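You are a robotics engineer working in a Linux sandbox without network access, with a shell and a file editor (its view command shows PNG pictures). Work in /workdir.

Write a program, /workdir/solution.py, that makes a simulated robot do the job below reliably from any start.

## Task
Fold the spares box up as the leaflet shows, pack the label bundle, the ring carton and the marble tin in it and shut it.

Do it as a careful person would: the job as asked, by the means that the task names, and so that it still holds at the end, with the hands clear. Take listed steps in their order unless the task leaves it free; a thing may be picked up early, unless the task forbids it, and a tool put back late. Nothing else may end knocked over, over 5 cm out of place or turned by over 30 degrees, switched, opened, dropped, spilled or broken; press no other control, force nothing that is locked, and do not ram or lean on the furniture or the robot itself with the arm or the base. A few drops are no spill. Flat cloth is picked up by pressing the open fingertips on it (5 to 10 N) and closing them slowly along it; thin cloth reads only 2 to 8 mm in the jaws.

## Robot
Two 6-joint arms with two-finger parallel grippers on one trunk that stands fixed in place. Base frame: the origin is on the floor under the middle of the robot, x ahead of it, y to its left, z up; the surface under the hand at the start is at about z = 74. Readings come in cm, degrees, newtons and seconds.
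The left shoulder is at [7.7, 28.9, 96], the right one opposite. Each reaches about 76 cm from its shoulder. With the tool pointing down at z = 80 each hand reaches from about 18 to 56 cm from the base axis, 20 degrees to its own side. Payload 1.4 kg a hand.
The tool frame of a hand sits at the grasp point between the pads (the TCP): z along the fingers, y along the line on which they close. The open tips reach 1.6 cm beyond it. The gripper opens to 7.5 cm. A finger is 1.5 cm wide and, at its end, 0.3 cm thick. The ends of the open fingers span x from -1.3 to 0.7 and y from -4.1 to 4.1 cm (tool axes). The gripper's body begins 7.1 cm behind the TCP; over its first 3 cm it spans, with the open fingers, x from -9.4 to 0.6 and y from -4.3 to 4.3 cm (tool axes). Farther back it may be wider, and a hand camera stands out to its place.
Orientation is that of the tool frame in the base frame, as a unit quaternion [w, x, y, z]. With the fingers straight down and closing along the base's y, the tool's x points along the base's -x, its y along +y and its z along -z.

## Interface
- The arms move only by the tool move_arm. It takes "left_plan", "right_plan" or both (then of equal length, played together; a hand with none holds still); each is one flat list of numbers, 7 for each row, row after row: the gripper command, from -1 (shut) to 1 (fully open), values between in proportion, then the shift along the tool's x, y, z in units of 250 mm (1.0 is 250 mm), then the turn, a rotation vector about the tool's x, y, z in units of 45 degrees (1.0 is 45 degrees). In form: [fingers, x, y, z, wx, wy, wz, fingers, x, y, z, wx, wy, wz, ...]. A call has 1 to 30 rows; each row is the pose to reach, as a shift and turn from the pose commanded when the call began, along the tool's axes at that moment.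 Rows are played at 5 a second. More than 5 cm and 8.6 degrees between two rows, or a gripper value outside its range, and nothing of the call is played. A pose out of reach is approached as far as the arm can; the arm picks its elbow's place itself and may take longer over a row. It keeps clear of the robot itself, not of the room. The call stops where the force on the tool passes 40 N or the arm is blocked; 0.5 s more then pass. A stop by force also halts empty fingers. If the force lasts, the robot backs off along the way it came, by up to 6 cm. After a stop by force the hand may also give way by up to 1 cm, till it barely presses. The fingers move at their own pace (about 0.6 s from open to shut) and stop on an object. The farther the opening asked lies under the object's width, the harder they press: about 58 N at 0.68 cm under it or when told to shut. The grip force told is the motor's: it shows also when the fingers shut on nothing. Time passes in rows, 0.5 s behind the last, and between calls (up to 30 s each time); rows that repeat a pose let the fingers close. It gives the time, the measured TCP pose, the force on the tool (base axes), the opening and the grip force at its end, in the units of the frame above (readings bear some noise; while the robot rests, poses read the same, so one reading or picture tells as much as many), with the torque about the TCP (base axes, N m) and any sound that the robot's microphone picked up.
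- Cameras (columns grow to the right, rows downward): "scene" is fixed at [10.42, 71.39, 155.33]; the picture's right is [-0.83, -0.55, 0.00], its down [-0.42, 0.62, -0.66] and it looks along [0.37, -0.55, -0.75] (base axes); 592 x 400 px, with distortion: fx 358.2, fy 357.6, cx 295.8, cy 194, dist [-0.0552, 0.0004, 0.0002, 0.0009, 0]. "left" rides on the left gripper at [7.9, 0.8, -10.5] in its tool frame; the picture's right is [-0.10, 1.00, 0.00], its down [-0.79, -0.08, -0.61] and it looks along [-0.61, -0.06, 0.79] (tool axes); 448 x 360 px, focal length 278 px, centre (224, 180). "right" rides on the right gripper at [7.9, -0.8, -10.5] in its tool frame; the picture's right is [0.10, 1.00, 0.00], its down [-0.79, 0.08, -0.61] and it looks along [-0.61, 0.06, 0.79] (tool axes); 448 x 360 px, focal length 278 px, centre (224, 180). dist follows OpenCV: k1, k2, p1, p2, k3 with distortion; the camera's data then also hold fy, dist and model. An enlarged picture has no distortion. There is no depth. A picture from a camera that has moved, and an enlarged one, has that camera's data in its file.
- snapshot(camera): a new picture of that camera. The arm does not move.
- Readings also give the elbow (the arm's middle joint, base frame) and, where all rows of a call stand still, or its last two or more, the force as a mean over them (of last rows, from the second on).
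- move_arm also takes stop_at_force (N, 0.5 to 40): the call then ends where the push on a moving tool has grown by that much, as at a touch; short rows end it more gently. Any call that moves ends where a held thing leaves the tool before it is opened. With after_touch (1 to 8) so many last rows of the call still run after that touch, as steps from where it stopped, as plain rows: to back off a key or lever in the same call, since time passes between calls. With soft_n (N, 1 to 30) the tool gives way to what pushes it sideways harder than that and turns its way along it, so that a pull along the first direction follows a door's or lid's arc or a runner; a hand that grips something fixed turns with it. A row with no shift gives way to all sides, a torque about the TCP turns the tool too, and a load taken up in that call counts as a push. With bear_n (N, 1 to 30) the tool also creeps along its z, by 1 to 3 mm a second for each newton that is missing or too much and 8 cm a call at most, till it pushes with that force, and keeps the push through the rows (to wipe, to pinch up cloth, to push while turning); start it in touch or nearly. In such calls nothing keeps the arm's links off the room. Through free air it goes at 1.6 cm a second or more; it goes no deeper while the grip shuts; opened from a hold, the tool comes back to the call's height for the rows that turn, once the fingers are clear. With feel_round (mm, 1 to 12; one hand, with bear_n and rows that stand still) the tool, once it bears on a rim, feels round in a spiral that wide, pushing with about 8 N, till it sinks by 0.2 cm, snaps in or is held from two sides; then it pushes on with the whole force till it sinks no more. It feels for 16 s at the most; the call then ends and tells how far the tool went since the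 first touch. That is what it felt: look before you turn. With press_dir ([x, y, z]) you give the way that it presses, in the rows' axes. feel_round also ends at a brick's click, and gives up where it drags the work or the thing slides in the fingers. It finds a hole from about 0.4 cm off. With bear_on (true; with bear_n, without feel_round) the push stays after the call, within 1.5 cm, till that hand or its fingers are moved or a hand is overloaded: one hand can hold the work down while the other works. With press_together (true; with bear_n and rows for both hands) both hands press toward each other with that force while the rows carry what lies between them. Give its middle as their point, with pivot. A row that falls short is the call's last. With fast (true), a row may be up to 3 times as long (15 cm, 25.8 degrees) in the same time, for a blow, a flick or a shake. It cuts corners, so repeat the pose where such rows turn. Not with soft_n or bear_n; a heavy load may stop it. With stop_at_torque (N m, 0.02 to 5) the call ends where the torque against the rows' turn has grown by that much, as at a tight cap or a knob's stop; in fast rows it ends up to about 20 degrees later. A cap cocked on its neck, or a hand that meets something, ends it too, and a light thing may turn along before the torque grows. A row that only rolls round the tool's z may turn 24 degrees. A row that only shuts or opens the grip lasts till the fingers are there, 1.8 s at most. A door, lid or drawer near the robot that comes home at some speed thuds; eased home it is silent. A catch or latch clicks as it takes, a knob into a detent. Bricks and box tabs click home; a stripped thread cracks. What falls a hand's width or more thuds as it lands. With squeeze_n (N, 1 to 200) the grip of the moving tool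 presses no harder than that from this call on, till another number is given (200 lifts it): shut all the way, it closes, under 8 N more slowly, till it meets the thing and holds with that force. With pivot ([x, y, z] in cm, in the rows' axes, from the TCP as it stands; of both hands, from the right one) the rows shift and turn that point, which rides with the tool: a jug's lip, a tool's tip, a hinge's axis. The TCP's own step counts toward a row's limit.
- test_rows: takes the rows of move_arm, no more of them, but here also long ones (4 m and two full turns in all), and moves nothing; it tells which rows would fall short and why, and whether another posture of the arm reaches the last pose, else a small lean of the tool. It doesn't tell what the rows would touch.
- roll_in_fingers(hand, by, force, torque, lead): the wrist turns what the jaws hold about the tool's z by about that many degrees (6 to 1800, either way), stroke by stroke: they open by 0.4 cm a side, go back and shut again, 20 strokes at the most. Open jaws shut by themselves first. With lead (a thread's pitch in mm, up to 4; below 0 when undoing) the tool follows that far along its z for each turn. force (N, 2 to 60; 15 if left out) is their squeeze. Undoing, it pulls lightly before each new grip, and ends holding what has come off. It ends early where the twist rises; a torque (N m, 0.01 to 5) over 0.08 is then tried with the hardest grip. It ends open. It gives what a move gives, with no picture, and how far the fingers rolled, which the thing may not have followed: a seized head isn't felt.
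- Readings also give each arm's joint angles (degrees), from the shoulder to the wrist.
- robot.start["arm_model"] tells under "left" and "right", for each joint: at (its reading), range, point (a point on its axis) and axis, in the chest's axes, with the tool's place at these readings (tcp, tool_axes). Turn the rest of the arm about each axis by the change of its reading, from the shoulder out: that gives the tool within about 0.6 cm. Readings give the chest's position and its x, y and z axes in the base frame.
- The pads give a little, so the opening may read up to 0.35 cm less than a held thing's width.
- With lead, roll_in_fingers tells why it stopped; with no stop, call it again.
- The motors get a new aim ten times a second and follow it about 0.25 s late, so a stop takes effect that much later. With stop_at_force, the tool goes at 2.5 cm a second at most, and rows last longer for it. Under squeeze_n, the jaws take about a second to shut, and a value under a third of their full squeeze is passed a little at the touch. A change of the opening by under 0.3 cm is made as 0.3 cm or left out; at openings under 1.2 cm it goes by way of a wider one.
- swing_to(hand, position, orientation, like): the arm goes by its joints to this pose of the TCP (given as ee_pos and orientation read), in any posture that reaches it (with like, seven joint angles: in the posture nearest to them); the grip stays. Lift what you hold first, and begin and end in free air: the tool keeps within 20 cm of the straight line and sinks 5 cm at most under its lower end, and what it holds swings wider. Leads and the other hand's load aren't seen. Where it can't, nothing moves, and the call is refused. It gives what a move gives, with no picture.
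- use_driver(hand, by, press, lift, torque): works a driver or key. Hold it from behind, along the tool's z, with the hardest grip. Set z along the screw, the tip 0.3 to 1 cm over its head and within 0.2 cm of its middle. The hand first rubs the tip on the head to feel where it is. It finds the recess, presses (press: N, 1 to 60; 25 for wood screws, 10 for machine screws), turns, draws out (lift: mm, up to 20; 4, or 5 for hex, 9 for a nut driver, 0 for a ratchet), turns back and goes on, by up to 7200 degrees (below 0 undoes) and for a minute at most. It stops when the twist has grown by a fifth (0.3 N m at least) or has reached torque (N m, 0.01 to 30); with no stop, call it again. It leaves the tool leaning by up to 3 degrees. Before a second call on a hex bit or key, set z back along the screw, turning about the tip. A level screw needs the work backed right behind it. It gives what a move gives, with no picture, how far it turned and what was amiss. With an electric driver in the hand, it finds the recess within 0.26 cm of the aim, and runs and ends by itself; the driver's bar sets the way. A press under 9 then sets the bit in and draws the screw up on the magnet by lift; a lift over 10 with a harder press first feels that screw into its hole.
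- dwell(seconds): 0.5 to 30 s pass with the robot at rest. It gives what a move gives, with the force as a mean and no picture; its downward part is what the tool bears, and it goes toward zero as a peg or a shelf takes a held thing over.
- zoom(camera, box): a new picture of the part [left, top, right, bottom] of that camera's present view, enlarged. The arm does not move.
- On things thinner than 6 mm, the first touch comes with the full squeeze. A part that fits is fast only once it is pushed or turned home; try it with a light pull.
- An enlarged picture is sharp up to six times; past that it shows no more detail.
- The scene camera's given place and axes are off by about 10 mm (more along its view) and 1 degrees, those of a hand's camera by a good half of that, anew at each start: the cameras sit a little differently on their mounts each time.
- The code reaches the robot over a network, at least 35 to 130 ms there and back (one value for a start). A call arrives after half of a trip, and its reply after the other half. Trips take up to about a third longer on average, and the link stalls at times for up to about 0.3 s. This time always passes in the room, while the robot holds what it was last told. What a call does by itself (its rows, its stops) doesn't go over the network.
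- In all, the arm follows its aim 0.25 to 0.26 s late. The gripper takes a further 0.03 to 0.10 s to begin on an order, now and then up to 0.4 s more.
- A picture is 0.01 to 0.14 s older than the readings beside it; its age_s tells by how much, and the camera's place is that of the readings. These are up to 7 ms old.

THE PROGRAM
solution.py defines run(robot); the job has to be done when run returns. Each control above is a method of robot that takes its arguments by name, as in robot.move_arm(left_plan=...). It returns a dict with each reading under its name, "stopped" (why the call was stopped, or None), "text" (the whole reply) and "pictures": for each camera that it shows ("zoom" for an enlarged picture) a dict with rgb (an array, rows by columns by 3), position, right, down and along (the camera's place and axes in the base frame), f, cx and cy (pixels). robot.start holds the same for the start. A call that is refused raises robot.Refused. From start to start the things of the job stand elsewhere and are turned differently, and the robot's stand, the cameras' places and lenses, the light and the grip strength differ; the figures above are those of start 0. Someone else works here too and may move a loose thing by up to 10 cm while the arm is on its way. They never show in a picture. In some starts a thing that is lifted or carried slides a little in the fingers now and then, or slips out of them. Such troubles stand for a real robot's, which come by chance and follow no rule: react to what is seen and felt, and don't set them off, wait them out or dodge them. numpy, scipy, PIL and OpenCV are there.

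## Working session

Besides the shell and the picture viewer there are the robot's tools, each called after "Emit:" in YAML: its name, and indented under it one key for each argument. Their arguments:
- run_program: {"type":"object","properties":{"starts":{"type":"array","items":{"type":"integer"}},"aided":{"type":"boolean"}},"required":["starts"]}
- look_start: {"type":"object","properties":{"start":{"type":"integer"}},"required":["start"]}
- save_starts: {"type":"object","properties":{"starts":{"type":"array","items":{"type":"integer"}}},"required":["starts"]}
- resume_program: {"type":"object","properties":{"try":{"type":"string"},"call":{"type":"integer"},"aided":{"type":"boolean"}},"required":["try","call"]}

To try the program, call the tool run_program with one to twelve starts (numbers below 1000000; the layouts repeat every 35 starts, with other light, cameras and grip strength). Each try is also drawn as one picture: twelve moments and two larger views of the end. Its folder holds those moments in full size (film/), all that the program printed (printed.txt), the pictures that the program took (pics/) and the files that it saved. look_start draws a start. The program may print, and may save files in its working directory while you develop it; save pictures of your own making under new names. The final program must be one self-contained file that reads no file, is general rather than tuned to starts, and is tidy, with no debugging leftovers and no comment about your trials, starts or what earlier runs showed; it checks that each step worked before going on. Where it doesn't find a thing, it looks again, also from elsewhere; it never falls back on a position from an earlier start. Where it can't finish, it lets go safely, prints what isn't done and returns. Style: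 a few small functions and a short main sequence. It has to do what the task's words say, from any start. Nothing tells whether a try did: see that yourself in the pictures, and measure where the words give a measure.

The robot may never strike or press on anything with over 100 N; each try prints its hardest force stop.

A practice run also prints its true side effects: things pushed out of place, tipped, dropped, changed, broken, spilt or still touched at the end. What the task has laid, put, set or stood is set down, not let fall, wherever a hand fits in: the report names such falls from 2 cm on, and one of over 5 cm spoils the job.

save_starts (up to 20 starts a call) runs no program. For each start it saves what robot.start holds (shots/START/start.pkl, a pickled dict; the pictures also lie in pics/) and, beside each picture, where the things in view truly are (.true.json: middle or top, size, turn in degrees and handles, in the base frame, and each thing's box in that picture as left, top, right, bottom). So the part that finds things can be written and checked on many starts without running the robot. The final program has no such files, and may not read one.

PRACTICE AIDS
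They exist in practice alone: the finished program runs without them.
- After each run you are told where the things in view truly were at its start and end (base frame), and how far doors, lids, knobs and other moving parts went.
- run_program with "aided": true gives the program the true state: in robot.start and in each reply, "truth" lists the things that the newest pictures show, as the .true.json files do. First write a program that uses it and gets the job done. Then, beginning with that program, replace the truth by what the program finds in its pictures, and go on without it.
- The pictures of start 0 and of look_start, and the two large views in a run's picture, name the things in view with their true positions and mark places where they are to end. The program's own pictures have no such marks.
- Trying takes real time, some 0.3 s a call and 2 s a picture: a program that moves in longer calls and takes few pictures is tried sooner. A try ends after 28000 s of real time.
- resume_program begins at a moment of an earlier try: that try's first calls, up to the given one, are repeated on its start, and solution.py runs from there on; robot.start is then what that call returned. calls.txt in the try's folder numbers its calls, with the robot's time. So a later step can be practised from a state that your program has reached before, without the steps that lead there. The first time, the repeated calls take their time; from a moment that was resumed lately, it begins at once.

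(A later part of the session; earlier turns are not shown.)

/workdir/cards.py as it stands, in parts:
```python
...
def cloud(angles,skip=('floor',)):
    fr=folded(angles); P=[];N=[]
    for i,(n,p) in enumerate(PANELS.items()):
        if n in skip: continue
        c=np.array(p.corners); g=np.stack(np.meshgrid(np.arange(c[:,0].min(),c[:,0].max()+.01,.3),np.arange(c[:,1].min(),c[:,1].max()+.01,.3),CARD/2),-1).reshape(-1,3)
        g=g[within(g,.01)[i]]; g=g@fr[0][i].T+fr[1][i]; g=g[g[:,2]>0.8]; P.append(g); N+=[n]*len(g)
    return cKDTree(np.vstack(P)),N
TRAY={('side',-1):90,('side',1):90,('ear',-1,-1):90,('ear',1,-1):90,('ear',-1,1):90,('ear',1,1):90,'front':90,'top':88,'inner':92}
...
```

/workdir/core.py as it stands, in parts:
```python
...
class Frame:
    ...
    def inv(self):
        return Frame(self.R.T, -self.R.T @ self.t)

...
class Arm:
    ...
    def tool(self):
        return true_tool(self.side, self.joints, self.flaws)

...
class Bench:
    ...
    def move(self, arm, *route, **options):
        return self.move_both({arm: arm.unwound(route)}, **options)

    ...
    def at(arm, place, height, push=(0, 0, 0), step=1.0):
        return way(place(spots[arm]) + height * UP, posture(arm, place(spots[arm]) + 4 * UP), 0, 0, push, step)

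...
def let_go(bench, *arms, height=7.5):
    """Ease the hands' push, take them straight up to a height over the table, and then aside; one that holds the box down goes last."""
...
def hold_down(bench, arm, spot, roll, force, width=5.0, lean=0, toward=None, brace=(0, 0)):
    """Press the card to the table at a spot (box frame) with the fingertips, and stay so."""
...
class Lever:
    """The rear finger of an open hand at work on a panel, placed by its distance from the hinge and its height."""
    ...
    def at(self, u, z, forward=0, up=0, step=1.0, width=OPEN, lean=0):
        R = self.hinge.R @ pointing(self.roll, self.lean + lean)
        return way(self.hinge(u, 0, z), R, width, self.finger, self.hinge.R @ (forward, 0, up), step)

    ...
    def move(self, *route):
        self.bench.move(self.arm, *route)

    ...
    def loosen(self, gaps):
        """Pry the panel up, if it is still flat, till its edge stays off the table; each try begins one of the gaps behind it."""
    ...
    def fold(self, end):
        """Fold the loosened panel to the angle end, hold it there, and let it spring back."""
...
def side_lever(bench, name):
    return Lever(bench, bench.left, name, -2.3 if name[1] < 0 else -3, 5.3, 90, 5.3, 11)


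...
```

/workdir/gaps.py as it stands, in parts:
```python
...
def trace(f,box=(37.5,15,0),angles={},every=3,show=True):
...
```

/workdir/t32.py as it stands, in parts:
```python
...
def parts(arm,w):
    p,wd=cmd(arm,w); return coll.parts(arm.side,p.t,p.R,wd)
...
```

```bash
cd /workdir; cat > t83.py <<'X'
from cards import *
from multiprocessing import Pool
def go(args):
    kind,spot,roll,lean,toward,X=args
    def f(b):
        if kind=='s':
            hold_down(b,b.right,spot,roll,18,0,lean,toward,(3,0)); A={('side',-1):84}
        else:
            lever=Lever(b,b.left,('wing',1),-21,4.45,90,4.5,9); b.move(b.left, lever.at(-3, 13, step=3, width=3))
            hold_down(b,b.right,spot,roll,16,0,lean,toward,(3,1)); A={**TRAY,('wing',-1):97}
        P=b.box.inv(np.vstack([v for k,v in coll.parts('right',b.right.goal.tool.t,b.right.goal.tool.R,0).items()])); tree,_=cloud(A); f.card=tree.query(P)[0].min()
        if kind=='s': side_lever(b,('side',1)).loosen((1.1,)).fold(160)
        else: lever.loosen((1.1,)).fold(176)
        let_go(b,b.left,b.right,height=7.5 if kind=='s' else 11)
    Lever.angle=lambda s:170
    o=trace(f,(X,14.6 if kind=='s' else 3,1),{('side',-1):84,('side',1):15,('wing',1):15},3,False)
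    return f"{args} card {f.card:.1f} "+' '.join(f"{r[0][:3]}{r[1][0]:.1f}/{r[2][0]:.1f}/{r[4][0]:.0f}" for r in o if r[1][0]<9)+f" lim {min(r[3] for r in o):.0f}"
A=[('s',(-4.5,1),275,30,50,37.6),('w',(-3,18),280,31,68,37.3)]+[('s',(0,1),roll,lean,toward,X) for X in (36.8,40.5) for roll,lean,toward in ((280,36,50),(290,38,55))]+[('w',(0,18),roll,lean,toward,X) for X in (36.5,40.5) for roll,lean,toward in ((280,31,68),(285,36,60),(295,36,62))]
for l in Pool(2).map(go,A): print(l)
X
OMP_NUM_THREADS=1 python3 t83.py
```

```text
('s', (-4.5, 1), 275, 30, 50, 37.6) card 0.9 hol5.1/7.8/24 fol6.9/10.6/23 fol6.8/9.6/25 fol7.6/10.1/24 fol8.3/10.8/24 fol8.6/11.2/24 fol8.5/10.9/24 lim 9
('w', (-3, 18), 280, 31, 68, 37.3) card 2.5 hol6.6/11.0/19 loo7.3/11.6/24 fol3.9/7.1/24 fol4.8/7.7/25 fol5.5/8.4/24 fol5.7/8.7/23 fol5.8/8.8/23 fol5.8/8.8/23 let3.7/6.4/18 lim 8
('s', (0, 1), 280, 36, 50, 36.8) card 3.0 hol5.4/7.9/25 loo8.9/12.9/26 fol5.0/8.3/25 fol4.8/7.5/25 fol5.5/7.8/25 fol6.1/8.5/26 fol6.5/8.9/26 fol6.4/8.7/26 let8.3/9.5/25 lim 11
('s', (0, 1), 290, 38, 55, 36.8) card 2.3 hol6.7/8.4/26 fol6.0/9.7/26 fol5.8/8.9/26 fol6.4/9.2/26 fol7.0/9.9/27 fol7.4/10.2/27 fol7.3/10.0/27 lim 11
('s', (0, 1), 280, 36, 50, 40.5) card 3.0 hol5.2/7.7/25 loo8.9/12.8/28 loo8.8/13.1/25 fol5.2/8.9/25 fol4.8/7.6/25 fol5.4/7.9/25 fol6.0/8.6/25 fol6.3/9.0/26 fol6.2/8.7/25 let5.8/7.2/25 lim 1
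('s', (0, 1), 290, 38, 55, 40.5) card 2.3 hol6.5/8.2/26 fol6.2/10.2/26 fol5.8/9.0/26 fol6.4/9.3/26 fol6.9/9.9/27 fol7.3/10.3/27 fol7.1/10.0/27 let6.6/8.1/26 lim 1
('w', (0, 18), 280, 31, 68, 36.5) card 3.5 hol5.2/8.1/20 loo4.8/8.9/25 fol2.1/4.4/22 fol2.6/5.1/22 fol3.2/5.6/23 fol3.4/6.0/23 fol3.4/6.0/23 fol3.4/6.0/23 let2.4/4.3/17 lim 10
('w', (0, 18), 285, 36, 60, 36.5) card 3.1 hol7.9/10.0/21 loo7.5/11.4/26 fol4.4/6.9/25 fol5.2/7.6/25 fol5.8/8.2/26 fol6.0/8.4/25 fol6.0/8.5/25 fol6.1/8.5/25 let4.2/5.9/18 lim 10
('w', (0, 18), 295, 36, 62, 36.5) card 3.2 hol8.3/10.6/21 loo8.0/12.7/26 fol5.0/8.4/26 fol5.8/9.1/26 fol6.4/9.6/26 fol6.6/9.7/26 fol6.6/9.7/26 fol6.6/9.7/26 let4.7/6.3/19 lim 10
('w', (0, 18), 280, 31, 68, 40.5) card 3.5 hol4.4/8.4/18 loo2.3/7.8/22 fol2.3/5.0/22 fol2.8/5.4/22 fol3.3/5.8/23 fol3.6/6.1/23 fol3.6/6.1/23 fol3.6/6.1/23 let-1.3/0.4/17 lim 1
('w', (0, 18), 285, 36, 60, 40.5) card 3.1 hol5.5/10.3/19 loo4.4/9.4/25 fol4.7/7.5/25 fol5.3/7.9/25 fol5.9/8.4/26 fol6.2/8.6/25 fol6.2/8.6/25 fol6.2/8.6/25 let1.2/2.2/18 lim 1
('w', (0, 18), 295, 36, 62, 40.5) card 3.2 hol6.0/11.0/20 loo5.0/10.5/26 fol5.3/8.9/26 fol5.8/9.3/26 fol6.5/9.7/26 fol6.8/9.8/25 fol6.8/9.8/25 fol6.8/9.8/25 let1.7/2.6/18 lim 1
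```

```bash
cd /workdir; ls; wc -l parts/*.py; cat build.sh; cat res.sh
```

```text
__pycache__
brief.sh
build.sh
cards.py
coll.py
core.py
dev.py
devlib.py
e1.py
e2.py
e3.py
e4.py
e5.py
e6.py
e7.py
e8.py
e9.py
ed.py
fitk.py
full.py
gaps.py
kin.py
last.sh
lay.py
mock.py
mont.py
my
parts
pics
plan.py
pries.py
rect.py
rect2.py
res.sh
rp.py
runs
shots
show.py
solution.py
start0
t1.py
t10.py
t11.py
t12.py
t13.py
t14.py
t15.py
t16.py
t17.py
t18.py
t19.py
t2.py
t20.py
t21.py
t22.py
t23.py
t24.py
t25.py
t26.py
t27.py
t28.py
t29.py
t3.py
t30.py
t31.py
t32.py
t33.py
t34.py
t35.py
t36.py
t37.py
t38.py
t39.py
t4.py
t40.py
t41.py
t42.py
t43.py
t44.py
t45.py
t46.py
t47.py
t48.py
t49.py
t5.py
t50.py
t51.py
t52.py
t53.py
t54.py
t55.py
t56.py
t57.py
t58.py
t59.py
t6.py
t60.py
t61.py
t62.py
t63.py
t64.py
t7.py
t70.py
t71.py
t72.py
t73.py
t74.py
t75.py
t76.py
t77.py
t78.py
t79.py
t8.py
t80.py
t81.py
t82.py
t83.py
t9.py
tmp
vis.py
  136 parts/1_geo.py
  264 parts/2_vis.py
  212 parts/3_ctl.py
  144 parts/4_cal.py
  137 parts/4z_survey.py
  367 parts/5_fold.py
  121 parts/6_lid.py
  212 parts/7_pack.py
  165 parts/8_job.py
 1758 total
cd /workdir; cat parts/*.py > core.py
# res.sh PATTERN FIRST [LAST]
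cat > /workdir/solution.py <<X
import sys; sys.path.insert(0,'/workdir')
from dev import *
@guard
def run(robot):
    b=auto(robot,'$1'); steps(b,'$2','${3:-shut_box}'); park(b,b.left,b.right); state()
X
```

```bash
cd /workdir; cat parts/5_fold.py
```

```text
# ---------------------------------------------------------------- folding

EASING = np.linspace(0, 1, 25) ** 1.3


def slope(angle):
    """The direction (inward, up) of a panel that is folded by this angle."""
    return np.array([-np.cos(np.radians(angle)), np.sin(np.radians(angle))])


def bent_by(bench, *names):
    return sum(bench.angles.get(name, 0) for name in names)


def hinge_frame(bench, name, along):
    """A frame on the table under a flat panel's hinge: x away from the panel, y along the hinge."""
    panel = PANELS[name]
    axis = np.array([*panel.axis, 0.0])
    return bench.box @ Frame(np.column_stack([np.cross(axis, UP), axis, UP]), (*panel.hinge, 0) + along * axis)


def aside(bench, arm, goal):
    """A waypoint like goal, but on the arm's own side of the box, out of the other hand's way."""
    x, y, z = goal.tool.t
    y = max(y, bench.box.t[1] + 14) if arm.side == "left" else min(y, bench.box.t[1] - 17)
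    place = np.array([np.clip(x, 30, 44), y, max(z, TABLE + 11)])
    swing = bearing(place - SHOULDER[arm.side]) - bearing(goal.tool.t - SHOULDER[arm.side])
    return Way(Frame(turn(swing * UP) @ goal.tool.R, place), goal.width, np.zeros(3), 3)


def come_in(bench, arm, *route, **options):
    bench.move(arm, aside(bench, arm, route[0]), *route, **options)


def let_go(bench, *arms, height=7.5):
    """Ease the hands' push, take them straight up to a height over the table, and then aside; one that holds the box down goes last."""
    routes = {}
    for arm in arms:
        if arm.goal.width < min(arm.width - 0.1, 1):
            bench.release(arm)
        here, goal = arm.tool, arm.goal
        above = Way(Frame(t=max(0, TABLE + height - arm.tip()[2]) * UP) @ here, goal.width, np.zeros(3), 1.5)
        route = [*[Way(here, goal.width, goal.push * share, 1) for share in (0.6, 0.3, 0)], above, aside(bench, arm, above)]
        routes[arm] = [goal] * 4 + route if goal.push[2] < -9 and len(arms) > 1 else route
    count = max(map(len, routes.values()))
    bench.move_both({arm: (route + route[-1:] * 4)[:count] for arm, route in routes.items()}, in_step=True)


def hold_down(bench, arm, spot, roll, force, width=5.0, lean=0, toward=None, brace=(0, 0)):
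    """Press the card to the table at a spot (box frame) with the fingertips, and stay so."""
    point, roll = bench.box((*spot, CARD)[:3]), bench.box.yaw + roll
    point[0] = max(point[0], bench.edge + 3.3)
    R = reaching(arm, point, roll, roll + 180 if toward is None else bench.box.yaw + toward, lean)
    come_in(bench, arm, way(point + 9 * UP, R, width), way(point + 2 * UP, R, width), way(point, R, width, push=-3 * UP, step=0.7),
            *[way(point, R, width, push=bench.box.R @ (*brace, -force) * share) for share in (0.5, 0.75, 1, 1)])


class Lever:
    """The rear finger of an open hand at work on a panel, placed by its distance from the hinge and its height."""

    def __init__(self, bench, arm, name, along, length, roll, effort, grip, depth=0.0):
        self.bench, self.arm, self.hinge, self.flat = bench, arm, hinge_frame(bench, name, along), bent_by(bench, name) < 9
        self.length, self.roll, self.effort, self.grip, self.depth = length, roll, effort, grip, depth
        self.finger, self.lean = -np.sign(roll), 8

    def at(self, u, z, forward=0, up=0, step=1.0, width=OPEN, lean=0):
        R = self.hinge.R @ pointing(self.roll, self.lean + lean)
        return way(self.hinge(u, 0, z), R, width, self.finger, self.hinge.R @ (forward, 0, up), step)

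    def tip(self):
        return self.hinge.inv(self.arm.tip(self.finger))[::2]

    def move(self, *route):
        self.bench.move(self.arm, *route)

    def meet_edge(self, gap):
        """Set the fingertip down, below the panel if that overhangs, and push its pad against the edge; tells whether that resists."""
        at, length = self.at, self.length
        self.move(at(-gap - length, 1.3), *[at(-gap - length, -self.depth, 0, -3, 0.5)] * 2)
        u, z = self.tip()
        floor, press, self.lean = (z, -2, 8) if z > -0.85 else (-1.1, 0, 14)
        for forward in (6, 8, 9):
            self.move(*[at(u + 0.5, floor, forward * share, press) for share in (0.5, 1, 1)])
            u = self.tip()[0]
            if u > -0.7 - length:
                break
        if u > 1.6 - length:
            return False
        self.move(*[at(u, floor - 0.3, self.grip * share, 1.5 * press) for share in (0.6, 0.9, 0.9)])
        return True

    def pry(self):
        """Lift the flat panel by the friction of the pad on its edge; gives the height to which it held."""
        at, length, grip, lift, angle = self.at, self.length, self.grip, 0.6 * self.effort, 0
        u, z = self.tip()
        shift = u + length

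        def on_edge(angle):
            c, s, up = np.cos(np.radians(angle)), np.sin(np.radians(angle)), np.interp(angle, (0, 2, 12), (-1.5, 1, lift))
            return at(shift - length * c, z + length * s, grip * c + up * s, up * c - 0.7 * grip * s)

        for stage in np.split(42 * EASING, (13, 19)):
            self.move(*map(on_edge, stage))
            u, rise = self.tip() - (0, z)
            if np.hypot(min(u - shift, 0), rise) < length - 1.1 or u - shift > 1.5 - length * np.cos(np.radians(stage[-1])):
                self.move(at(u - 1, 4.5))
                self.withdraw()
                break
            angle = np.degrees(np.arcsin(np.clip(rise / length, 0, 0.9)))
            shift, lift = u + length * np.cos(np.radians(angle)), lift + np.clip(0.15 * (stage[-1] - angle), -1, 1)
        self.hinge, self.lean = self.hinge @ Frame(t=(np.clip(shift - 0.3, -1.5, 1.5), 0, 0)), 8
        return length * np.sin(np.radians(angle))

    def withdraw(self):
        self.move(self.at(-1.2 - self.length, 0.6 * self.tip()[1]))

    def behind(self, angle, force, step=0.8):
        """The waypoint at which the finger, from behind the panel, holds it at this angle."""
        c, s, late = np.cos(np.radians(angle)), np.sin(np.radians(angle)), np.clip((angle - 45) / 40, 0, 1)
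        edge = np.array([-self.length * c, max(self.length * s - 1.3, 0.1)])
        face = (self.length - 1.1) * np.array([-c, s]) + (-0.15 * s, CARD / 2 - 0.15 * c)
        along = np.interp(angle, (25, 60, 85, 120, 160), (5, 0, 0, -0.4 * force, 0))
        return self.at(*(edge + late * (face - edge)), force * s + along * c, force * c - along * s / 2, step,
                       np.interp(angle, (45, 85, 140, 170), (OPEN, 3, 3, 2)), np.interp(angle, (85, 160), (0, 14)))

    def angle(self):
        u, z = self.tip()
        return np.degrees(np.arctan2(z - CARD / 2, -u))

    def loosen(self, gaps):
        """Pry the panel up, if it is still flat, till its edge stays off the table; each try begins one of the gaps behind it."""
        if self.flat:
            come_in(self.bench, self.arm, self.at(2 - self.length, 7.5, step=2.5, width=3), self.at(1 - self.length, 3.5, step=2, width=5))
            for gap in gaps:
                if not self.meet_edge(gap) or self.pry() > 2.1:
                    break
            self.withdraw()
        else:
            come_in(self.bench, self.arm, self.at(-0.9 - self.length, 9, step=2.5), self.at(-0.9 - self.length, 2, step=1.5))
        return self

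    def fold(self, end):
        """Fold the loosened panel to the angle end, hold it there, and let it spring back."""
        force, done = self.effort, min(88, end - 15)
        angles = [angle for angle in (6, 9, 12, 15, 19, 24, 30, 37, 45, 52, 60, 67, 74, 81) if angle < done]
        self.move(self.at(-0.9 - self.length, 0.1), *[self.behind(angle, force * min(1, angle / 60)) for angle in (*angles, done, done)])
        for attempt in range(8):
            lag = done - self.angle()
            force, goal = min(force + np.clip(0.2 * lag, -2, 2), 11), min(end, done + np.clip(32 - 1.5 * lag, 0, 30))
            self.move(*[self.behind(angle, force) for angle in (*np.linspace(done, goal, 4)[1:], goal)])
            if done == end:
                break
            done = goal
        self.bench.wait(1)
        self.move(*[self.behind(end * (0.55 + 0.45 * share), 0.5 * force * share, 1.2) for share in np.linspace(1, 0, 6)])


def side_lever(bench, name):
    return Lever(bench, bench.left, name, -2.3 if name[1] < 0 else -3, 5.3, 90, 5.3, 11)


def fold_side(bench, name, end):
    holding, gaps = {-1: (((8, -6.3), 190, 18, 0, 35, 80, (-6, 0)), (1.1, 0.5, 1.9)),
                     1: (((-4.5, 1), 275, 18, 0, 30, 50, (3, 0)), (1.1, 1.9, 0.6))}[name[1]]
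    hold_down(bench, bench.right, *holding)
    side_lever(bench, name).loosen(gaps).fold(end)
    let_go(bench, bench.left, bench.right)


def ear_ways(s, e, angle):
    """The directions (box frame) along an ear at this angle, and in which it swings on."""
    c, n = np.cos(np.radians(angle)), np.sin(np.radians(angle))
    return np.array([-s * n, e * c, 0]), np.array([-s * c, -e * n, 0])


def fold_back_ear(bench, name, end):
    """Sweep a back ear round with the outer fingertip, pushing low so that its side stays upright."""
    s = name[1]

    def at(angle, rise=0.0, gap=0.0, step=0.8):
        along, ahead = ear_ways(s, 1, angle)
        lean, z, width = (np.interp(angle, (0, 50, 120), values) for values in ((3, 6, 20), (1.3, 1.4, 1.8), (5.5, 3.5, 3)))
        R = pointing(268, lean, bearing(ahead))
        point = (s * 10.15, 7.57, z + rise) + 4.3 * along - (CARD / 2 + gap) * ahead - R @ (0.6, -0.25 * s * (angle > 90), 0)
        return way(bench.box(point), bench.box.R @ R, width, -s, 1.5 * bench.box.R @ ahead * (gap == 0), step)

    hold_down(bench, bench.right, (2, -16), 180, 10)
    swing_ear(bench, bench.left, at, bench.angles.get(name, 0), end)


FINGER = np.array([(x, y, -h) for h, back, thick in ((0, -0.7, 0.25), (1.5, -2.3, 0.5)) for x in (0.6, back) for y in (0, thick)])


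def fold_front_ear(bench, name, end):
    """Sweep a front ear round with the inner finger and pinch it toward its side, which the back ear props up."""
    s = name[1]
    R = reaching(bench.right, bench.box(s * 9, -4, 4), bench.box.yaw + 270, bench.box.yaw + (65 if s > 0 else 90), 10, 15)
    offsets = FINGER * (1, s, 1) @ R.T @ bench.box.R

    def at(angle, rise=0.0, gap=0.0, step=0.8):
        along, ahead = ear_ways(s, -1, angle)
        reach = np.interp(angle, (0, 90, 140), (5.0, 4.2, 4.2))
        point = (s * 10.15, -7.57, 3.5 + 0.7 * rise) + reach * along - (np.max(offsets @ ahead) + CARD / 2 + gap) * ahead
        play = np.interp(angle, (80, 125), (2.2, CARD / 2)) if gap else np.interp(angle, (95, 130), (3.0, CARD / 2))
        width = np.clip(10.15 - s * point[0] + play, 2.0, OPEN)
        return way(bench.box(point), R, width, s, 2 * bench.box.R @ ahead * (gap == 0 and angle < 110), step)

    hold_down(bench, bench.left, (-2, 15), 190, 10)
    swing_ear(bench, bench.right, at, bench.angles.get(name, 0), end)


def swing_ear(bench, arm, at, start, end):
    """Take an ear well past square, as it springs back, along the waypoints that at gives for its angles."""
    start = min(start, 0)
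    come_in(bench, arm, at(start, 6.5, 2, 2.5), at(start, gap=2, step=1.5), *map(at, np.linspace(start, 45, 5)))
    bench.move(arm, *map(at, (60, 75, 90, 90)))
    bench.move(arm, *map(at, np.linspace(102, end, 5)), at(end), at(end))
    bench.wait(1)
    bench.move(arm, *[at(angle, gap=0.1, step=1.2) for angle in np.linspace(end, 70, 5)], at(70, 6.5, 0.3, 1.5))
    let_go(bench, bench.left, bench.right, height=9)


def arch_rim(bench):
    """Lift the flat inner wall's edge into an arch till the first crease, at the arch's crown, gives."""
    def lifting(rise, extra=0):
        return lever.at(u + rise ** 2 / 22, z + rise, lever.grip + extra, np.interp(rise, (0, 0.4, 2.3, 3.3), (-1.5, 0.7, 0.1, -0.6)))

    lever = Lever(bench, bench.right, "front", 2, 11.2, 90, 3.4, 13)
    come_in(bench, bench.right, lever.at(-11, 7.5, step=2.5))
    if lever.meet_edge(1.3):
        u, z = lever.tip()
        lever.move(*map(lifting, 4.2 * EASING), lifting(4.2), lifting(4.2))
        if lever.tip()[0] < u + 1.7:
            lever.move(*[lifting(4.5, 2)] * 5)
    u, z = lever.tip()
    lever.move(lever.at(u - 0.5, z), lever.at(u - 2, 7.5, step=1.5))


class Front:
    """The right hand at work on the front wall and its rolled rim; places are (inward, up) from the wall's hinge."""

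    def __init__(self, bench, cant):
        self.bench, self.arm, self.cant, self.hinge = bench, bench.right, cant, hinge_frame(bench, "front", 2)

    def at(self, place, lean, width, finger=0, push=(0, 0), step=0.8):
        R = self.hinge.R @ turn((0, -lean, 0)) @ pointing(90, self.cant, -90)
        return way(self.hinge(place[0], 0, place[1]), R, width, finger, self.hinge.R @ (push[0], 0, push[1]), step)

    def move(self, *route, **options):
        self.bench.move(self.arm, *route, **options)

    @staticmethod
    def on_inner(front, top, inner, length):
        return (0, CARD / 2) + 5.33 * slope(front) + 0.69 * slope(front + top) + length * slope(front + top + inner)

    def pinch_rim(self, front, total):
        """Stand the inner wall up from these angles with the outer finger, till it lies along the pad, and shut the fingers on it."""
        def lifting(total, force=0, back=0, width=OPEN, step=0.6):
            u, z = self.on_inner(front, total - front, 0, 5.2) - np.interp(total, (29, 66), (2.0, 3.3)) * slope(66)
            return self.at((u - back, max(z, 0.6)), 24, width, -1, (force, 0), step)

        total = min(total, 66)
        start = lifting(total, 0, 2.2, step=1.5)
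        self.move(start._replace(tool=Frame(t=7 * UP) @ start.tool, step=2.5), start)
        self.move(*[lifting(angle, 4 + 0.1 * (66 - angle)) for angle in (*np.linspace(total, 66, 5), 66)])
        self.move(*[lifting(66, 3, 0, width) for width in (5, 2.5, 0)])
        self.bench.grip(self.arm, 200)

    def crease_walls(self):
        """With the pinched inner wall, fold the wall's top past square and then the wall up, and let both spring back."""
        def holding(front, top, push=(0, 0), width=0):
            return self.at(self.on_inner(front, top, 0, 1.9), 90 - front - top, width, 0, push)

        self.move(*[holding(0, top, (4, -5)) for top in (70, 85, 100, 113, 113, 113)])
        self.bench.wait(1)
        self.move(*[holding(front, 108 - front / 6 - front, 4.5 * slope(front + 90)) for front in (10, 25, 40, 54, 54, 54)])
        self.move(holding(42, 54, 2 * slope(132)), holding(30, 60), *[holding(30, 60, width=OPEN)] * 4)

    def wall_angle(self):
        u, z = self.hinge.inv(self.arm.tip(-1))[::2]
        return np.degrees(np.arctan2(z - CARD / 2, -u - 0.15))

    def stand_wall(self):
        """Push the wall upright with the outer finger, while the inner one passes over the inner wall."""
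        def standing(front, lean, width, force):
            return self.at((0, CARD / 2) + 4.3 * slope(front) - 0.15 * slope(front + 90), lean, width, -1, force * slope(front + 90))

        rest, across = [bent_by(self.bench, name) for name in ("front", "top", "inner")], slope(155)
        rim = 5.5 * slope(rest[0])
        rim -= np.clip((OPEN - (self.on_inner(*rest, 5.5) - rim) @ across) / 2, 0.5, 1.5) * across
        come_in(self.bench, self.arm, self.at(rim + 7.5 * slope(65), 25, OPEN, -1, step=2), self.at(rim - slope(65), 25, OPEN, -1, step=1.5))
        force, stages = 5.5, [(front, 20 + 0.34 * front) for front in (35, 50, 65, 78, 78) if front > rest[0] - 10]
        self.move(*[standing(front, lean, OPEN, force * front / 88) for front, lean in stages])
        force += np.clip(0.12 * (79 - self.wall_angle()), -2.5, 1.5)
        for attempt in range(4):
            self.move(*[standing(88, 50, OPEN, force)] * 3)
            if self.wall_angle() > 86:
                break
            force += min(0.3 * (90 - self.wall_angle()), 2.5)
        self.move(*[standing(88, 50, width, force) for width in (6.8, 6.1, 6.1)], squeeze_n=200)
        return force

    def roll(self):
        """Take the inner wall down over the ears with the inner finger, while the outer one keeps the wall upright."""
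        def rolling(total):
            inner, strain = max(total - 180, 8), np.clip((total - rest) / 33, 0, 1)
            tip = self.on_inner(88, total - 88 - inner, inner, 3.8) - 0.15 * slope(total + 90)
            span = tip - (-0.4, np.interp(total, (180, 215, 245, 270), (3.8, 2.5, 1.8, 1.5)))
            push = strain * np.interp(total, (180, 190, 215, 260), (5.5, 8, 8, 3)) * slope(np.interp(total, (230, 270), (270, 300)))
            return self.at(tip, bearing(span), np.linalg.norm(span), 1, push + (0.85 * (1 - strain) * need, 0))

        need, rest = self.stand_wall(), 88 + bent_by(self.bench, "top", "inner")
        for stage in ((150, 160, 170), (180, 184), (174, 165), (180, 190, 197), (205, 215), (225, 235), (247, 260)):
            self.bench.work({self.arm: list(map(rolling, (*stage, stage[-1])))})
            if self.arm.width > self.arm.goal.width + 0.8 or self.arm.tip()[2] > self.arm.goal.tool(0, 0, TIP)[2] + 1.8:
                raise Stuck("the inner wall has caught on something")

    def seat_tabs(self):
        """Squeeze the two walls together at their feet, which brings the tabs over their slots, and rock them in."""
        self.bench.work({self.arm: [self.at((1.1, 0.2), 0, 2.9, push=(0, -3))] * 3})
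        for lean, squeeze in ((0, 200), (-4, 30), (-4, 14)):
            self.move(*[self.at((0.35, 0.6), lean, 0)] * 6, squeeze_n=squeeze)
        self.move(*[self.at((0.35, 0.8), 0, 2)] * 3, *[self.at((0, 0.8), 0, OPEN)] * 4, squeeze_n=200)
        self.bench.work({self.arm: [self.at((0, 11), 0, OPEN)]})


def hold_floor(bench):
    hold_down(bench, bench.left, (-2.5, 1.5), 230, 16, 0, 25, 285, (0, -3))


def crease_front(bench):
    front, total = Front(bench, 20), bent_by(bench, "front", "top", "inner")
    hold_floor(bench)
    if total < 14:
        arch_rim(bench)
    else:
        come_in(bench, bench.right, front.at((-9, 12), 24, OPEN, step=2.5))
    front.pinch_rim(bent_by(bench, "front"), max(total, 25))
    front.crease_walls()
    let_go(bench, bench.left, bench.right, height=11)


def roll_front(bench):
    front = Front(bench, 12)
    if bent_by(bench, "front") < 78:
        hold_floor(bench)
        front.roll()
    else:
        press_rim(bench)
        if bench.clicks >= 2:
            return
        come_in(bench, bench.right, front.at((1.1, 8), 0, 5, step=2), front.at((1.1, 1), 0, 5))
    front.seat_tabs()
    let_go(bench, bench.left, bench.right, height=9)


def press_rim(bench):
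    """Press the front wall's rim down, so that the tabs go right home."""
    rim, R = bench.box(0, -7.4, 5.7), bench.box.R @ pointing(90)
    park(bench, bench.right)
    come_in(bench, bench.left, way(rim + 3 * UP, R, 5), way(rim + 0.8 * UP, R, 5, step=0.7))
    for forces in ((5, 10, 16, 22), (25, 28), (31, 34)):
        if forces[0] < 28 or bench.clicks < 2:
            bench.move(bench.left, *[way(rim, R, 5, push=-force * UP) for force in np.repeat(forces, 3)])
    let_go(bench, bench.left, height=10)
```

```bash
cd /workdir; cat parts/6_lid.py parts/8_job.py
```

```text
# ---------------------------------------------------------------- the lid

def table_under_near_wing(bench):
    """Feel, beside the near wing, whether the table reaches so far."""
    point = bench.box(-12.4, 11, 0)
    R = reaching(bench.left, point, bench.box.yaw + 245)
    come_in(bench, bench.left, way(point + 9 * UP, R, 0), way(point + UP, R, 0), *[way(point - 1.5 * UP, R, 0, push=-2 * UP, step=0.6)] * 2)
    found = bench.left.tip()[2] > TABLE - 1.4
    let_go(bench, bench.left, height=9)
    return found


def loosen_wing(bench, s):
    """Hold a wing flat and tip the box up about its crease, so that the wing's edge stays off the table afterwards."""
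    hinge, right = hinge_frame(bench, ("wing", s), 0), bench.right

    def at(angle, width=0, rise=0.0, step=1.2):
        box = hinge @ Frame(turn((0, -angle, 0))) @ hinge.inv @ bench.box
        return way(box(1 - 3 * s, -7.55, 2.8 + rise), box.R @ pointing(180, 13 + 19 * s), width, step=step)

    come_in(bench, right, at(0, 4, 6, 2.5), at(0, 4))
    hold_down(bench, bench.left, (s * 10.7 + 0.3, 22), 180 - 90 * s, 16, 0)
    bench.grip(right, 200)
    bench.move(right, *map(at, (8, 16, 24, 32, 40, 44, 44, 44, 36, 28, 22)))
    let_go(bench, bench.left, height=12)
    bench.move(right, *map(at, (15, 8, 3, 0)))
    let_go(bench, right, height=9)


def fold_lid_panel(bench, name, end):
    """Fold a wing or the flap right over onto the lid, so that it springs back to a little past square."""
    holding, gaps, along, *working = {
        ("wing", -1): (((1, 19.5), 190, 15, 0, 38, 80, (-3, 1)), (1.1, 0.5, 1.9), 23, -90, 5.2, 10, 1.0),
        ("wing", 1): (((-3, 18), 280, 16, 0, 31, 68, (3, 1)), (1.3, 2.1, 0.8), -21, 90, 4.5, 9),
        "flap": (((-3, 19.5), 150, 16, 0, 35, 80, (0, 4)), (2.2, 1.7, 2.8), -3, -90, 4.2, 10)}[name]
    lever = Lever(bench, bench.left, name, along, 4.45, *working)
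    bench.move(bench.left, lever.at(-3, 13, step=3, width=3))
    hold_down(bench, bench.right, *holding)
    lever.loosen(gaps).fold(end)
    let_go(bench, bench.left, bench.right, height=11)


def on_lid(angle, length):
    """A place (inward, up from the back wall's hinge) on the lid when it has swung by this angle; the wall goes first."""
    return (0, CARD / 2) + 5.29 * slope(min(angle, 90)) + length * slope(angle)


def behind_lid(bench, angle, force=2.0, shift=(0, 0), step=1.2):
    """The waypoint at which the shut fingers hold the lid at this angle from outside."""
    hinge, stand_off = hinge_frame(bench, "back", 0), np.interp(angle, (20, 60, 90, 170), (3.0, 1.2, 0.3, CARD / 2))
    length = np.interp(angle, (20, 55, 90, 135, 150), (13.2, 12.2, 9.0, 9.0, 7.5))
    u, z = on_lid(angle, length) - stand_off * slope(angle + 90) + shift
    forward, up = force * slope(angle + 90)
    R = hinge.R @ pointing(-90, np.interp(angle, (60, 100, 150), (45, 32, 38)))
    return way(hinge(u, 0, z), R, 0, 0, hinge.R @ (forward, 0, up), step)


def on_flap(bench, angle, width=0.0, reach=2.3, step=1.2):
    """The waypoint at which the fingers pinch the folded flap when the lid has swung by this angle."""
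    hinge, flap = hinge_frame(bench, "back", 0), angle + bench.angles["flap"]
    u, z = on_lid(angle, 14.73) + reach * slope(flap)
    return way(hinge(u, 0, z), hinge.R @ pointing(-90, 90 - flap), width, step=step)


def raise_lid(bench):
    """Lift the lid by its flap, then stand it and the back wall up from behind, and let them spring back."""
    left, start = bench.left, max(bench.angles.get("back", 0) + bench.angles.get("lid", 0), 0)
    bench.move(left, on_flap(bench, start, 3.2, 9, 3))
    hold_down(bench, bench.right, (3, -1), 270, 16, 0, 28, 90, (0, 2))
    if start < 10:
        bench.move(left, on_flap(bench, start, 3.2))
        bench.grip(left, 30)
        bench.move(left, *[on_flap(bench, angle) for angle in (12, 24, 36, 48, 48, 36, 26, 20)])
        bench.move(left, *[on_flap(bench, 20, 3.5)] * 3, on_flap(bench, 20, 3.5, 7.5))
    bench.move(left, behind_lid(bench, 13, 0, (-8, 9), 2.5), behind_lid(bench, 13, 0, (-6, 0.5), 2), behind_lid(bench, 13, 0),
               *[behind_lid(bench, angle) for angle in (*range(20, 91, 10), 90)])
    bench.move(left, *[behind_lid(bench, angle, 0) for angle in (75, 60, 45)], behind_lid(bench, 45, 0, (-9, -1), 2), look_down(bench, left, 33))
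    let_go(bench, bench.right)


def astride(bench, angle, flap, force=0.0, gap=0.0, shift=(0, 0), step=0.8):
    """The waypoint at which the right hand has one finger on the lid and the other on its flap, at these angles."""
    hinge, inward = hinge_frame(bench, "back", 0), slope(angle + flap + 90)
    tip = on_lid(angle, 14.73) + 3.0 * slope(angle + flap) - (CARD / 2 + gap) * inward + shift
    span = on_lid(angle, np.interp(flap, (55, 105), (12.5, 10.8))) - CARD / 2 * slope(angle + 90) + shift - tip
    R = hinge.R @ turn((0, bearing(span * (-1, 1)), 0)) @ pointing(-90, 20, 90)
    forward, up = -force * slope(angle) - (0, 1.5 * (shift == (0, 0)))
    return way(hinge(tip[0], 0, tip[1]), R, np.linalg.norm(span), -1, hinge.R @ (forward, 0, up), step)


def backing(bench, force, shift=(0, 0), step=0.8):
    """The waypoint at which the left hand's shut fingers hold the back wall upright."""
    hinge = hinge_frame(bench, "back", 0)
    return way(hinge(shift[0] - 0.45, 0, 4.2 + shift[1]), hinge.R @ pointing(-90, 38), 0, 0, hinge.R @ (force, 0, -0.5 * force), step)


def pressing(bench, angle, force, step=0.8):
    hinge, (u, z) = hinge_frame(bench, "back", 0), on_lid(angle, 12.3) + (0, CARD / 2)
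    return way(hinge(u, 0, z), hinge.R @ turn((0, 5, 0)) @ pointing(-90, 20, 90), 5.5, 1, -force * UP, step)


def shut_lid(bench):
    left, right = bench.left, bench.right
    hold_down(bench, right, (10.5, -3.2, 5.45), 180, 10, 0, 43, 90)
    bench.move(left, behind_lid(bench, 40, 0, (-5, 5), 3), behind_lid(bench, 40, 0, (-3, 0), 2),
               *[behind_lid(bench, angle) for angle in range(40, 101, 10)])
    bench.move(left, *[behind_lid(bench, angle) for angle in (110, 120, 130, 138)])
    here = right.tool
    bench.move(right, Way(here, 0, np.zeros(3), 0.5), Way(Frame(t=bench.box.R @ (1, -3, 3)) @ here, 0, np.zeros(3), 1),
               Way(Frame(t=bench.box.R @ (0, -10, 8)) @ here, 0, np.zeros(3), 2))
    bench.move(left, *[behind_lid(bench, angle) for angle in (146, 152)])
    bench.move(right, astride(bench, 150, 50, 0, 1, (6, 1.5), 2), astride(bench, 150, 50, 0, 1, (1, 1.5), 1.5), astride(bench, 156, 50, 0, 0.3))
    bench.move(left, behind_lid(bench, 152, 0, (-1, 1.5)), backing(bench, 0, (-3, 4), 1.5), backing(bench, 0, (-3, 0.5), 1.5), backing(bench, 1))
    for angle, flap, force in ((156, 65, 2), (156, 80, 4), (157, 92, 5.5), (159, 104, 7), (163, 104, 7), (167, 102, 6)):
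        bench.move_both({left: [backing(bench, force + 1)] * 2, right: [astride(bench, angle, flap, force)] * 2}, in_step=True)
    bench.move_both({left: [backing(bench, 3)] * 2, right: [astride(bench, 167, 90, 0, 0.5), pressing(bench, 168, 2)]}, in_step=True)
    for angle, force in ((173, 4), (178, 6), (181, 8), (182, 12)):
        bench.move_both({left: [backing(bench, 3)] * 2, right: [pressing(bench, angle, force)] * 2}, in_step=True)
    bench.move_both({left: [backing(bench, 0), backing(bench, 0, (-2, 0))], right: [pressing(bench, 182, 8)] * 2}, in_step=True)
    bench.move(right, pressing(bench, 180, 0), pressing(bench, 172, 0))
    let_go(bench, left, right, height=14)
# ---------------------------------------------------------------- the job

def retreat(bench):
    """Let go and take both hands clear, whatever has happened."""
    for attempt in range(3):
        try:
            bench.recover()
            return let_go(bench, bench.left, bench.right, height=12)
        except (Stuck, bench.robot.Refused) as why:
            print("While taking the hands clear:", why)


def tried(bench, step, *arguments):
    """Run a step and tell whether it ran through; if not, the hands are taken clear."""
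    try:
        step(*arguments)
        bench.recover()
        return True
    except Stuck as why:
        print("A step was broken off:", why)
        retreat(bench)
        return False


def achieve(bench, what, done, step, expected={}, place=None, tries=4):
    """Repeat a step, with the box at a place and a look at it after each time, till it is seen to be done."""
    for attempt in range(tries):
        if done():
            return
        if place:
            tried(bench, line_up, bench, place)
        guess = expected if tried(bench, step, bench) else {name: bent_by(bench, name) for name in expected}
        if not any(tried(bench, survey, bench, guess) for look in range(2)):
            raise Stuck("the box was lost from sight")
    if not done():
        raise Stuck(f"couldn't {what}")


def crease(bench, name, fold, least, end, expected, place):
    """Fold a panel so far that it stays at the angle least or more; each time a little farther."""
    def step(bench):
        nonlocal end
        rest = bent_by(bench, name)
        end = min(end + (least + 3 - rest) * 1.5 * (rest > least - 20), 178)
        fold(bench, name, end)

    try:
        achieve(bench, f"fold the {name if isinstance(name, str) else name[0]}", lambda: bent_by(bench, name) >= least, step, expected, place, 5)
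    except Stuck:
        if bent_by(bench, name) < 0.85 * least:
            raise


def line_up(bench, target):
    """Slide the box to where the next step needs it, unless it lies there."""
    beyond = iter((0.7, 1.3, 2))

    def step(bench):
        spots = {bench.left: (0, 24, 0), bench.right: (0, 0 if bent_by(bench, "front", "top", "inner") > 15 else -12, 0)}
        slide(bench, spots, bench.box, target, next(beyond))
        bench.box = target
        let_go(bench, bench.left, bench.right)

    achieve(bench, "slide the box into place", lambda: np.linalg.norm((bench.box.t - target.t) * (1, 0.5, 0)) < 1.3
            and abs(bench.box.yaw - target.yaw) < 4.5, step, tries=3)


def tray_place(bench, farther=0):
    """Where the tray is folded: in reach of both hands, and with most of its floor on the table."""
    return on_table(max(37.6 + farther, bench.edge + 6.2), 14.6, 1)


def lid_place(bench):
    return on_table(max(37.3, bench.edge + 6.2), 3, 0)


def set_up(bench):
    """Find the blank, clear the table for it, lay it out between the hands and gauge them on it."""
    def needed(points):
        return any(within(bench.box.toward(tray_place(bench), share).inv(points), margin).any()
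                   for share, margin in ((0, 0), (0.33, 0.8), (0.67, 0.8), (1, 2.8)))

    find_blank(bench)
    park(bench, bench.left)
    gauge(bench, bench.right, 2.5)
    bench.edge = table_edge(look_from(bench, LOOKOUTS[0]))
    for attempt in range(2):
        if clear_table(bench, needed):
            break
    park(bench, bench.right)
    view_blank(bench, bench.left, 0.5)
    lay_out(bench, tray_place(bench))
    if not (gauge(bench, bench.left, 2.5) and gauge(bench, bench.right, 0.01)):
        raise Stuck("the hands' cameras don't make out the blank")
    survey(bench)


def near_side_place(bench):
    """The tray's place, or one as much farther out as the left hand needs to get behind the near side."""
    behind = tray_place(bench) @ bench.box.inv @ side_lever(bench, ("side", -1)).at(-7.5, 0).tool
    return tray_place(bench, bench.left.crowding(behind))


def fold_sides(bench):
    for s, place in ((-1, near_side_place(bench)), (1, tray_place(bench))):
        crease(bench, ("side", s), fold_side, 80, 154 + 2 * s, {("ear", s, 1): -15, ("ear", s, -1): -15, ("side", s): 84}, place)


def fold_ears(bench):
    for e, fold, least, end in ((1, fold_back_ear, 84, 166), (-1, fold_front_ear, 78, 158)):
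        for s in (-1, 1):
            crease(bench, ("ear", s, e), fold, least, end, {("ear", s, e): least + 6}, tray_place(bench, 0.8 * (s == e == -1)))


def fold_front(bench):
    achieve(bench, "crease the front wall", lambda: bent_by(bench, "front") > 17 and bent_by(bench, "top", "inner") > 40,
            crease_front, dict(front=28, top=56), tray_place(bench), 6)
    rolled = dict(front=90, top=88, inner=92)
    achieve(bench, "roll the inner wall in till its tabs click", lambda: bench.clicks >= 2, roll_front, rolled, tray_place(bench), 6)
    tried(bench, press_rim, bench)
    bench.angles.update(rolled)
    bench.locked = [*rolled, *[name for s in (-1, 1) for name in (("side", s), ("ear", s, -1))]]
    bench.angles.update({name: 90 for name in bench.locked[3:]})
    survey(bench)


def fold_lid(bench):
    place = lid_place(bench)
    line_up(bench, place)
    for wing in (("wing", -1), ("wing", 1)):
        if wing[1] > 0 or table_under_near_wing(bench):
            tried(bench, achieve, bench, "loosen a wing", lambda: bent_by(bench, wing) > 8, partial(loosen_wing, s=wing[1]),
                  {wing: 18}, place, 3)
        crease(bench, wing, fold_lid_panel, 87, 174, {wing: 95}, place)
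    crease(bench, "flap", fold_lid_panel, 42, 98, dict(flap=55), place)
    achieve(bench, "raise the lid", lambda: bent_by(bench, "back", "lid") > 22, raise_lid, dict(back=33, lid=0))


def pack_things(bench):
    for thing in THINGS:
        achieve(bench, f"pack the {thing.name}", partial(is_packed, bench, thing), partial(pack, thing=thing), tries=6)


def shut_box(bench):
    tucked = {"flap": 86, ("wing", -1): 95, ("wing", 1): 95}
    achieve(bench, "shut the lid", lambda: bent_by(bench, "back", "lid") > 172, shut_lid, {"back": 88, "lid": 93, **tucked})
    if any(bent_by(bench, name) < angle - 15 for name, angle in tucked.items()):
        raise Stuck("a wing or the flap has stayed outside")


STEPS = {"lay the blank out": set_up, "stand the sides up": fold_sides, "fold the ears in": fold_ears,
         "roll the front wall over": fold_front, "fold the lid up": fold_lid, "pack the three things": pack_things,
         "shut the box": shut_box}


def run(robot):
    bench, open_steps = Bench(robot), list(STEPS)
    try:
        for what, step in STEPS.items():
            step(bench)
            open_steps.remove(what)
    except (Stuck, robot.Refused) as why:
        print(f"Stopped: {why}. Not done: {', '.join(open_steps)}.")
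        retreat(bench)
    tried(bench, park, bench, bench.left, bench.right)
```

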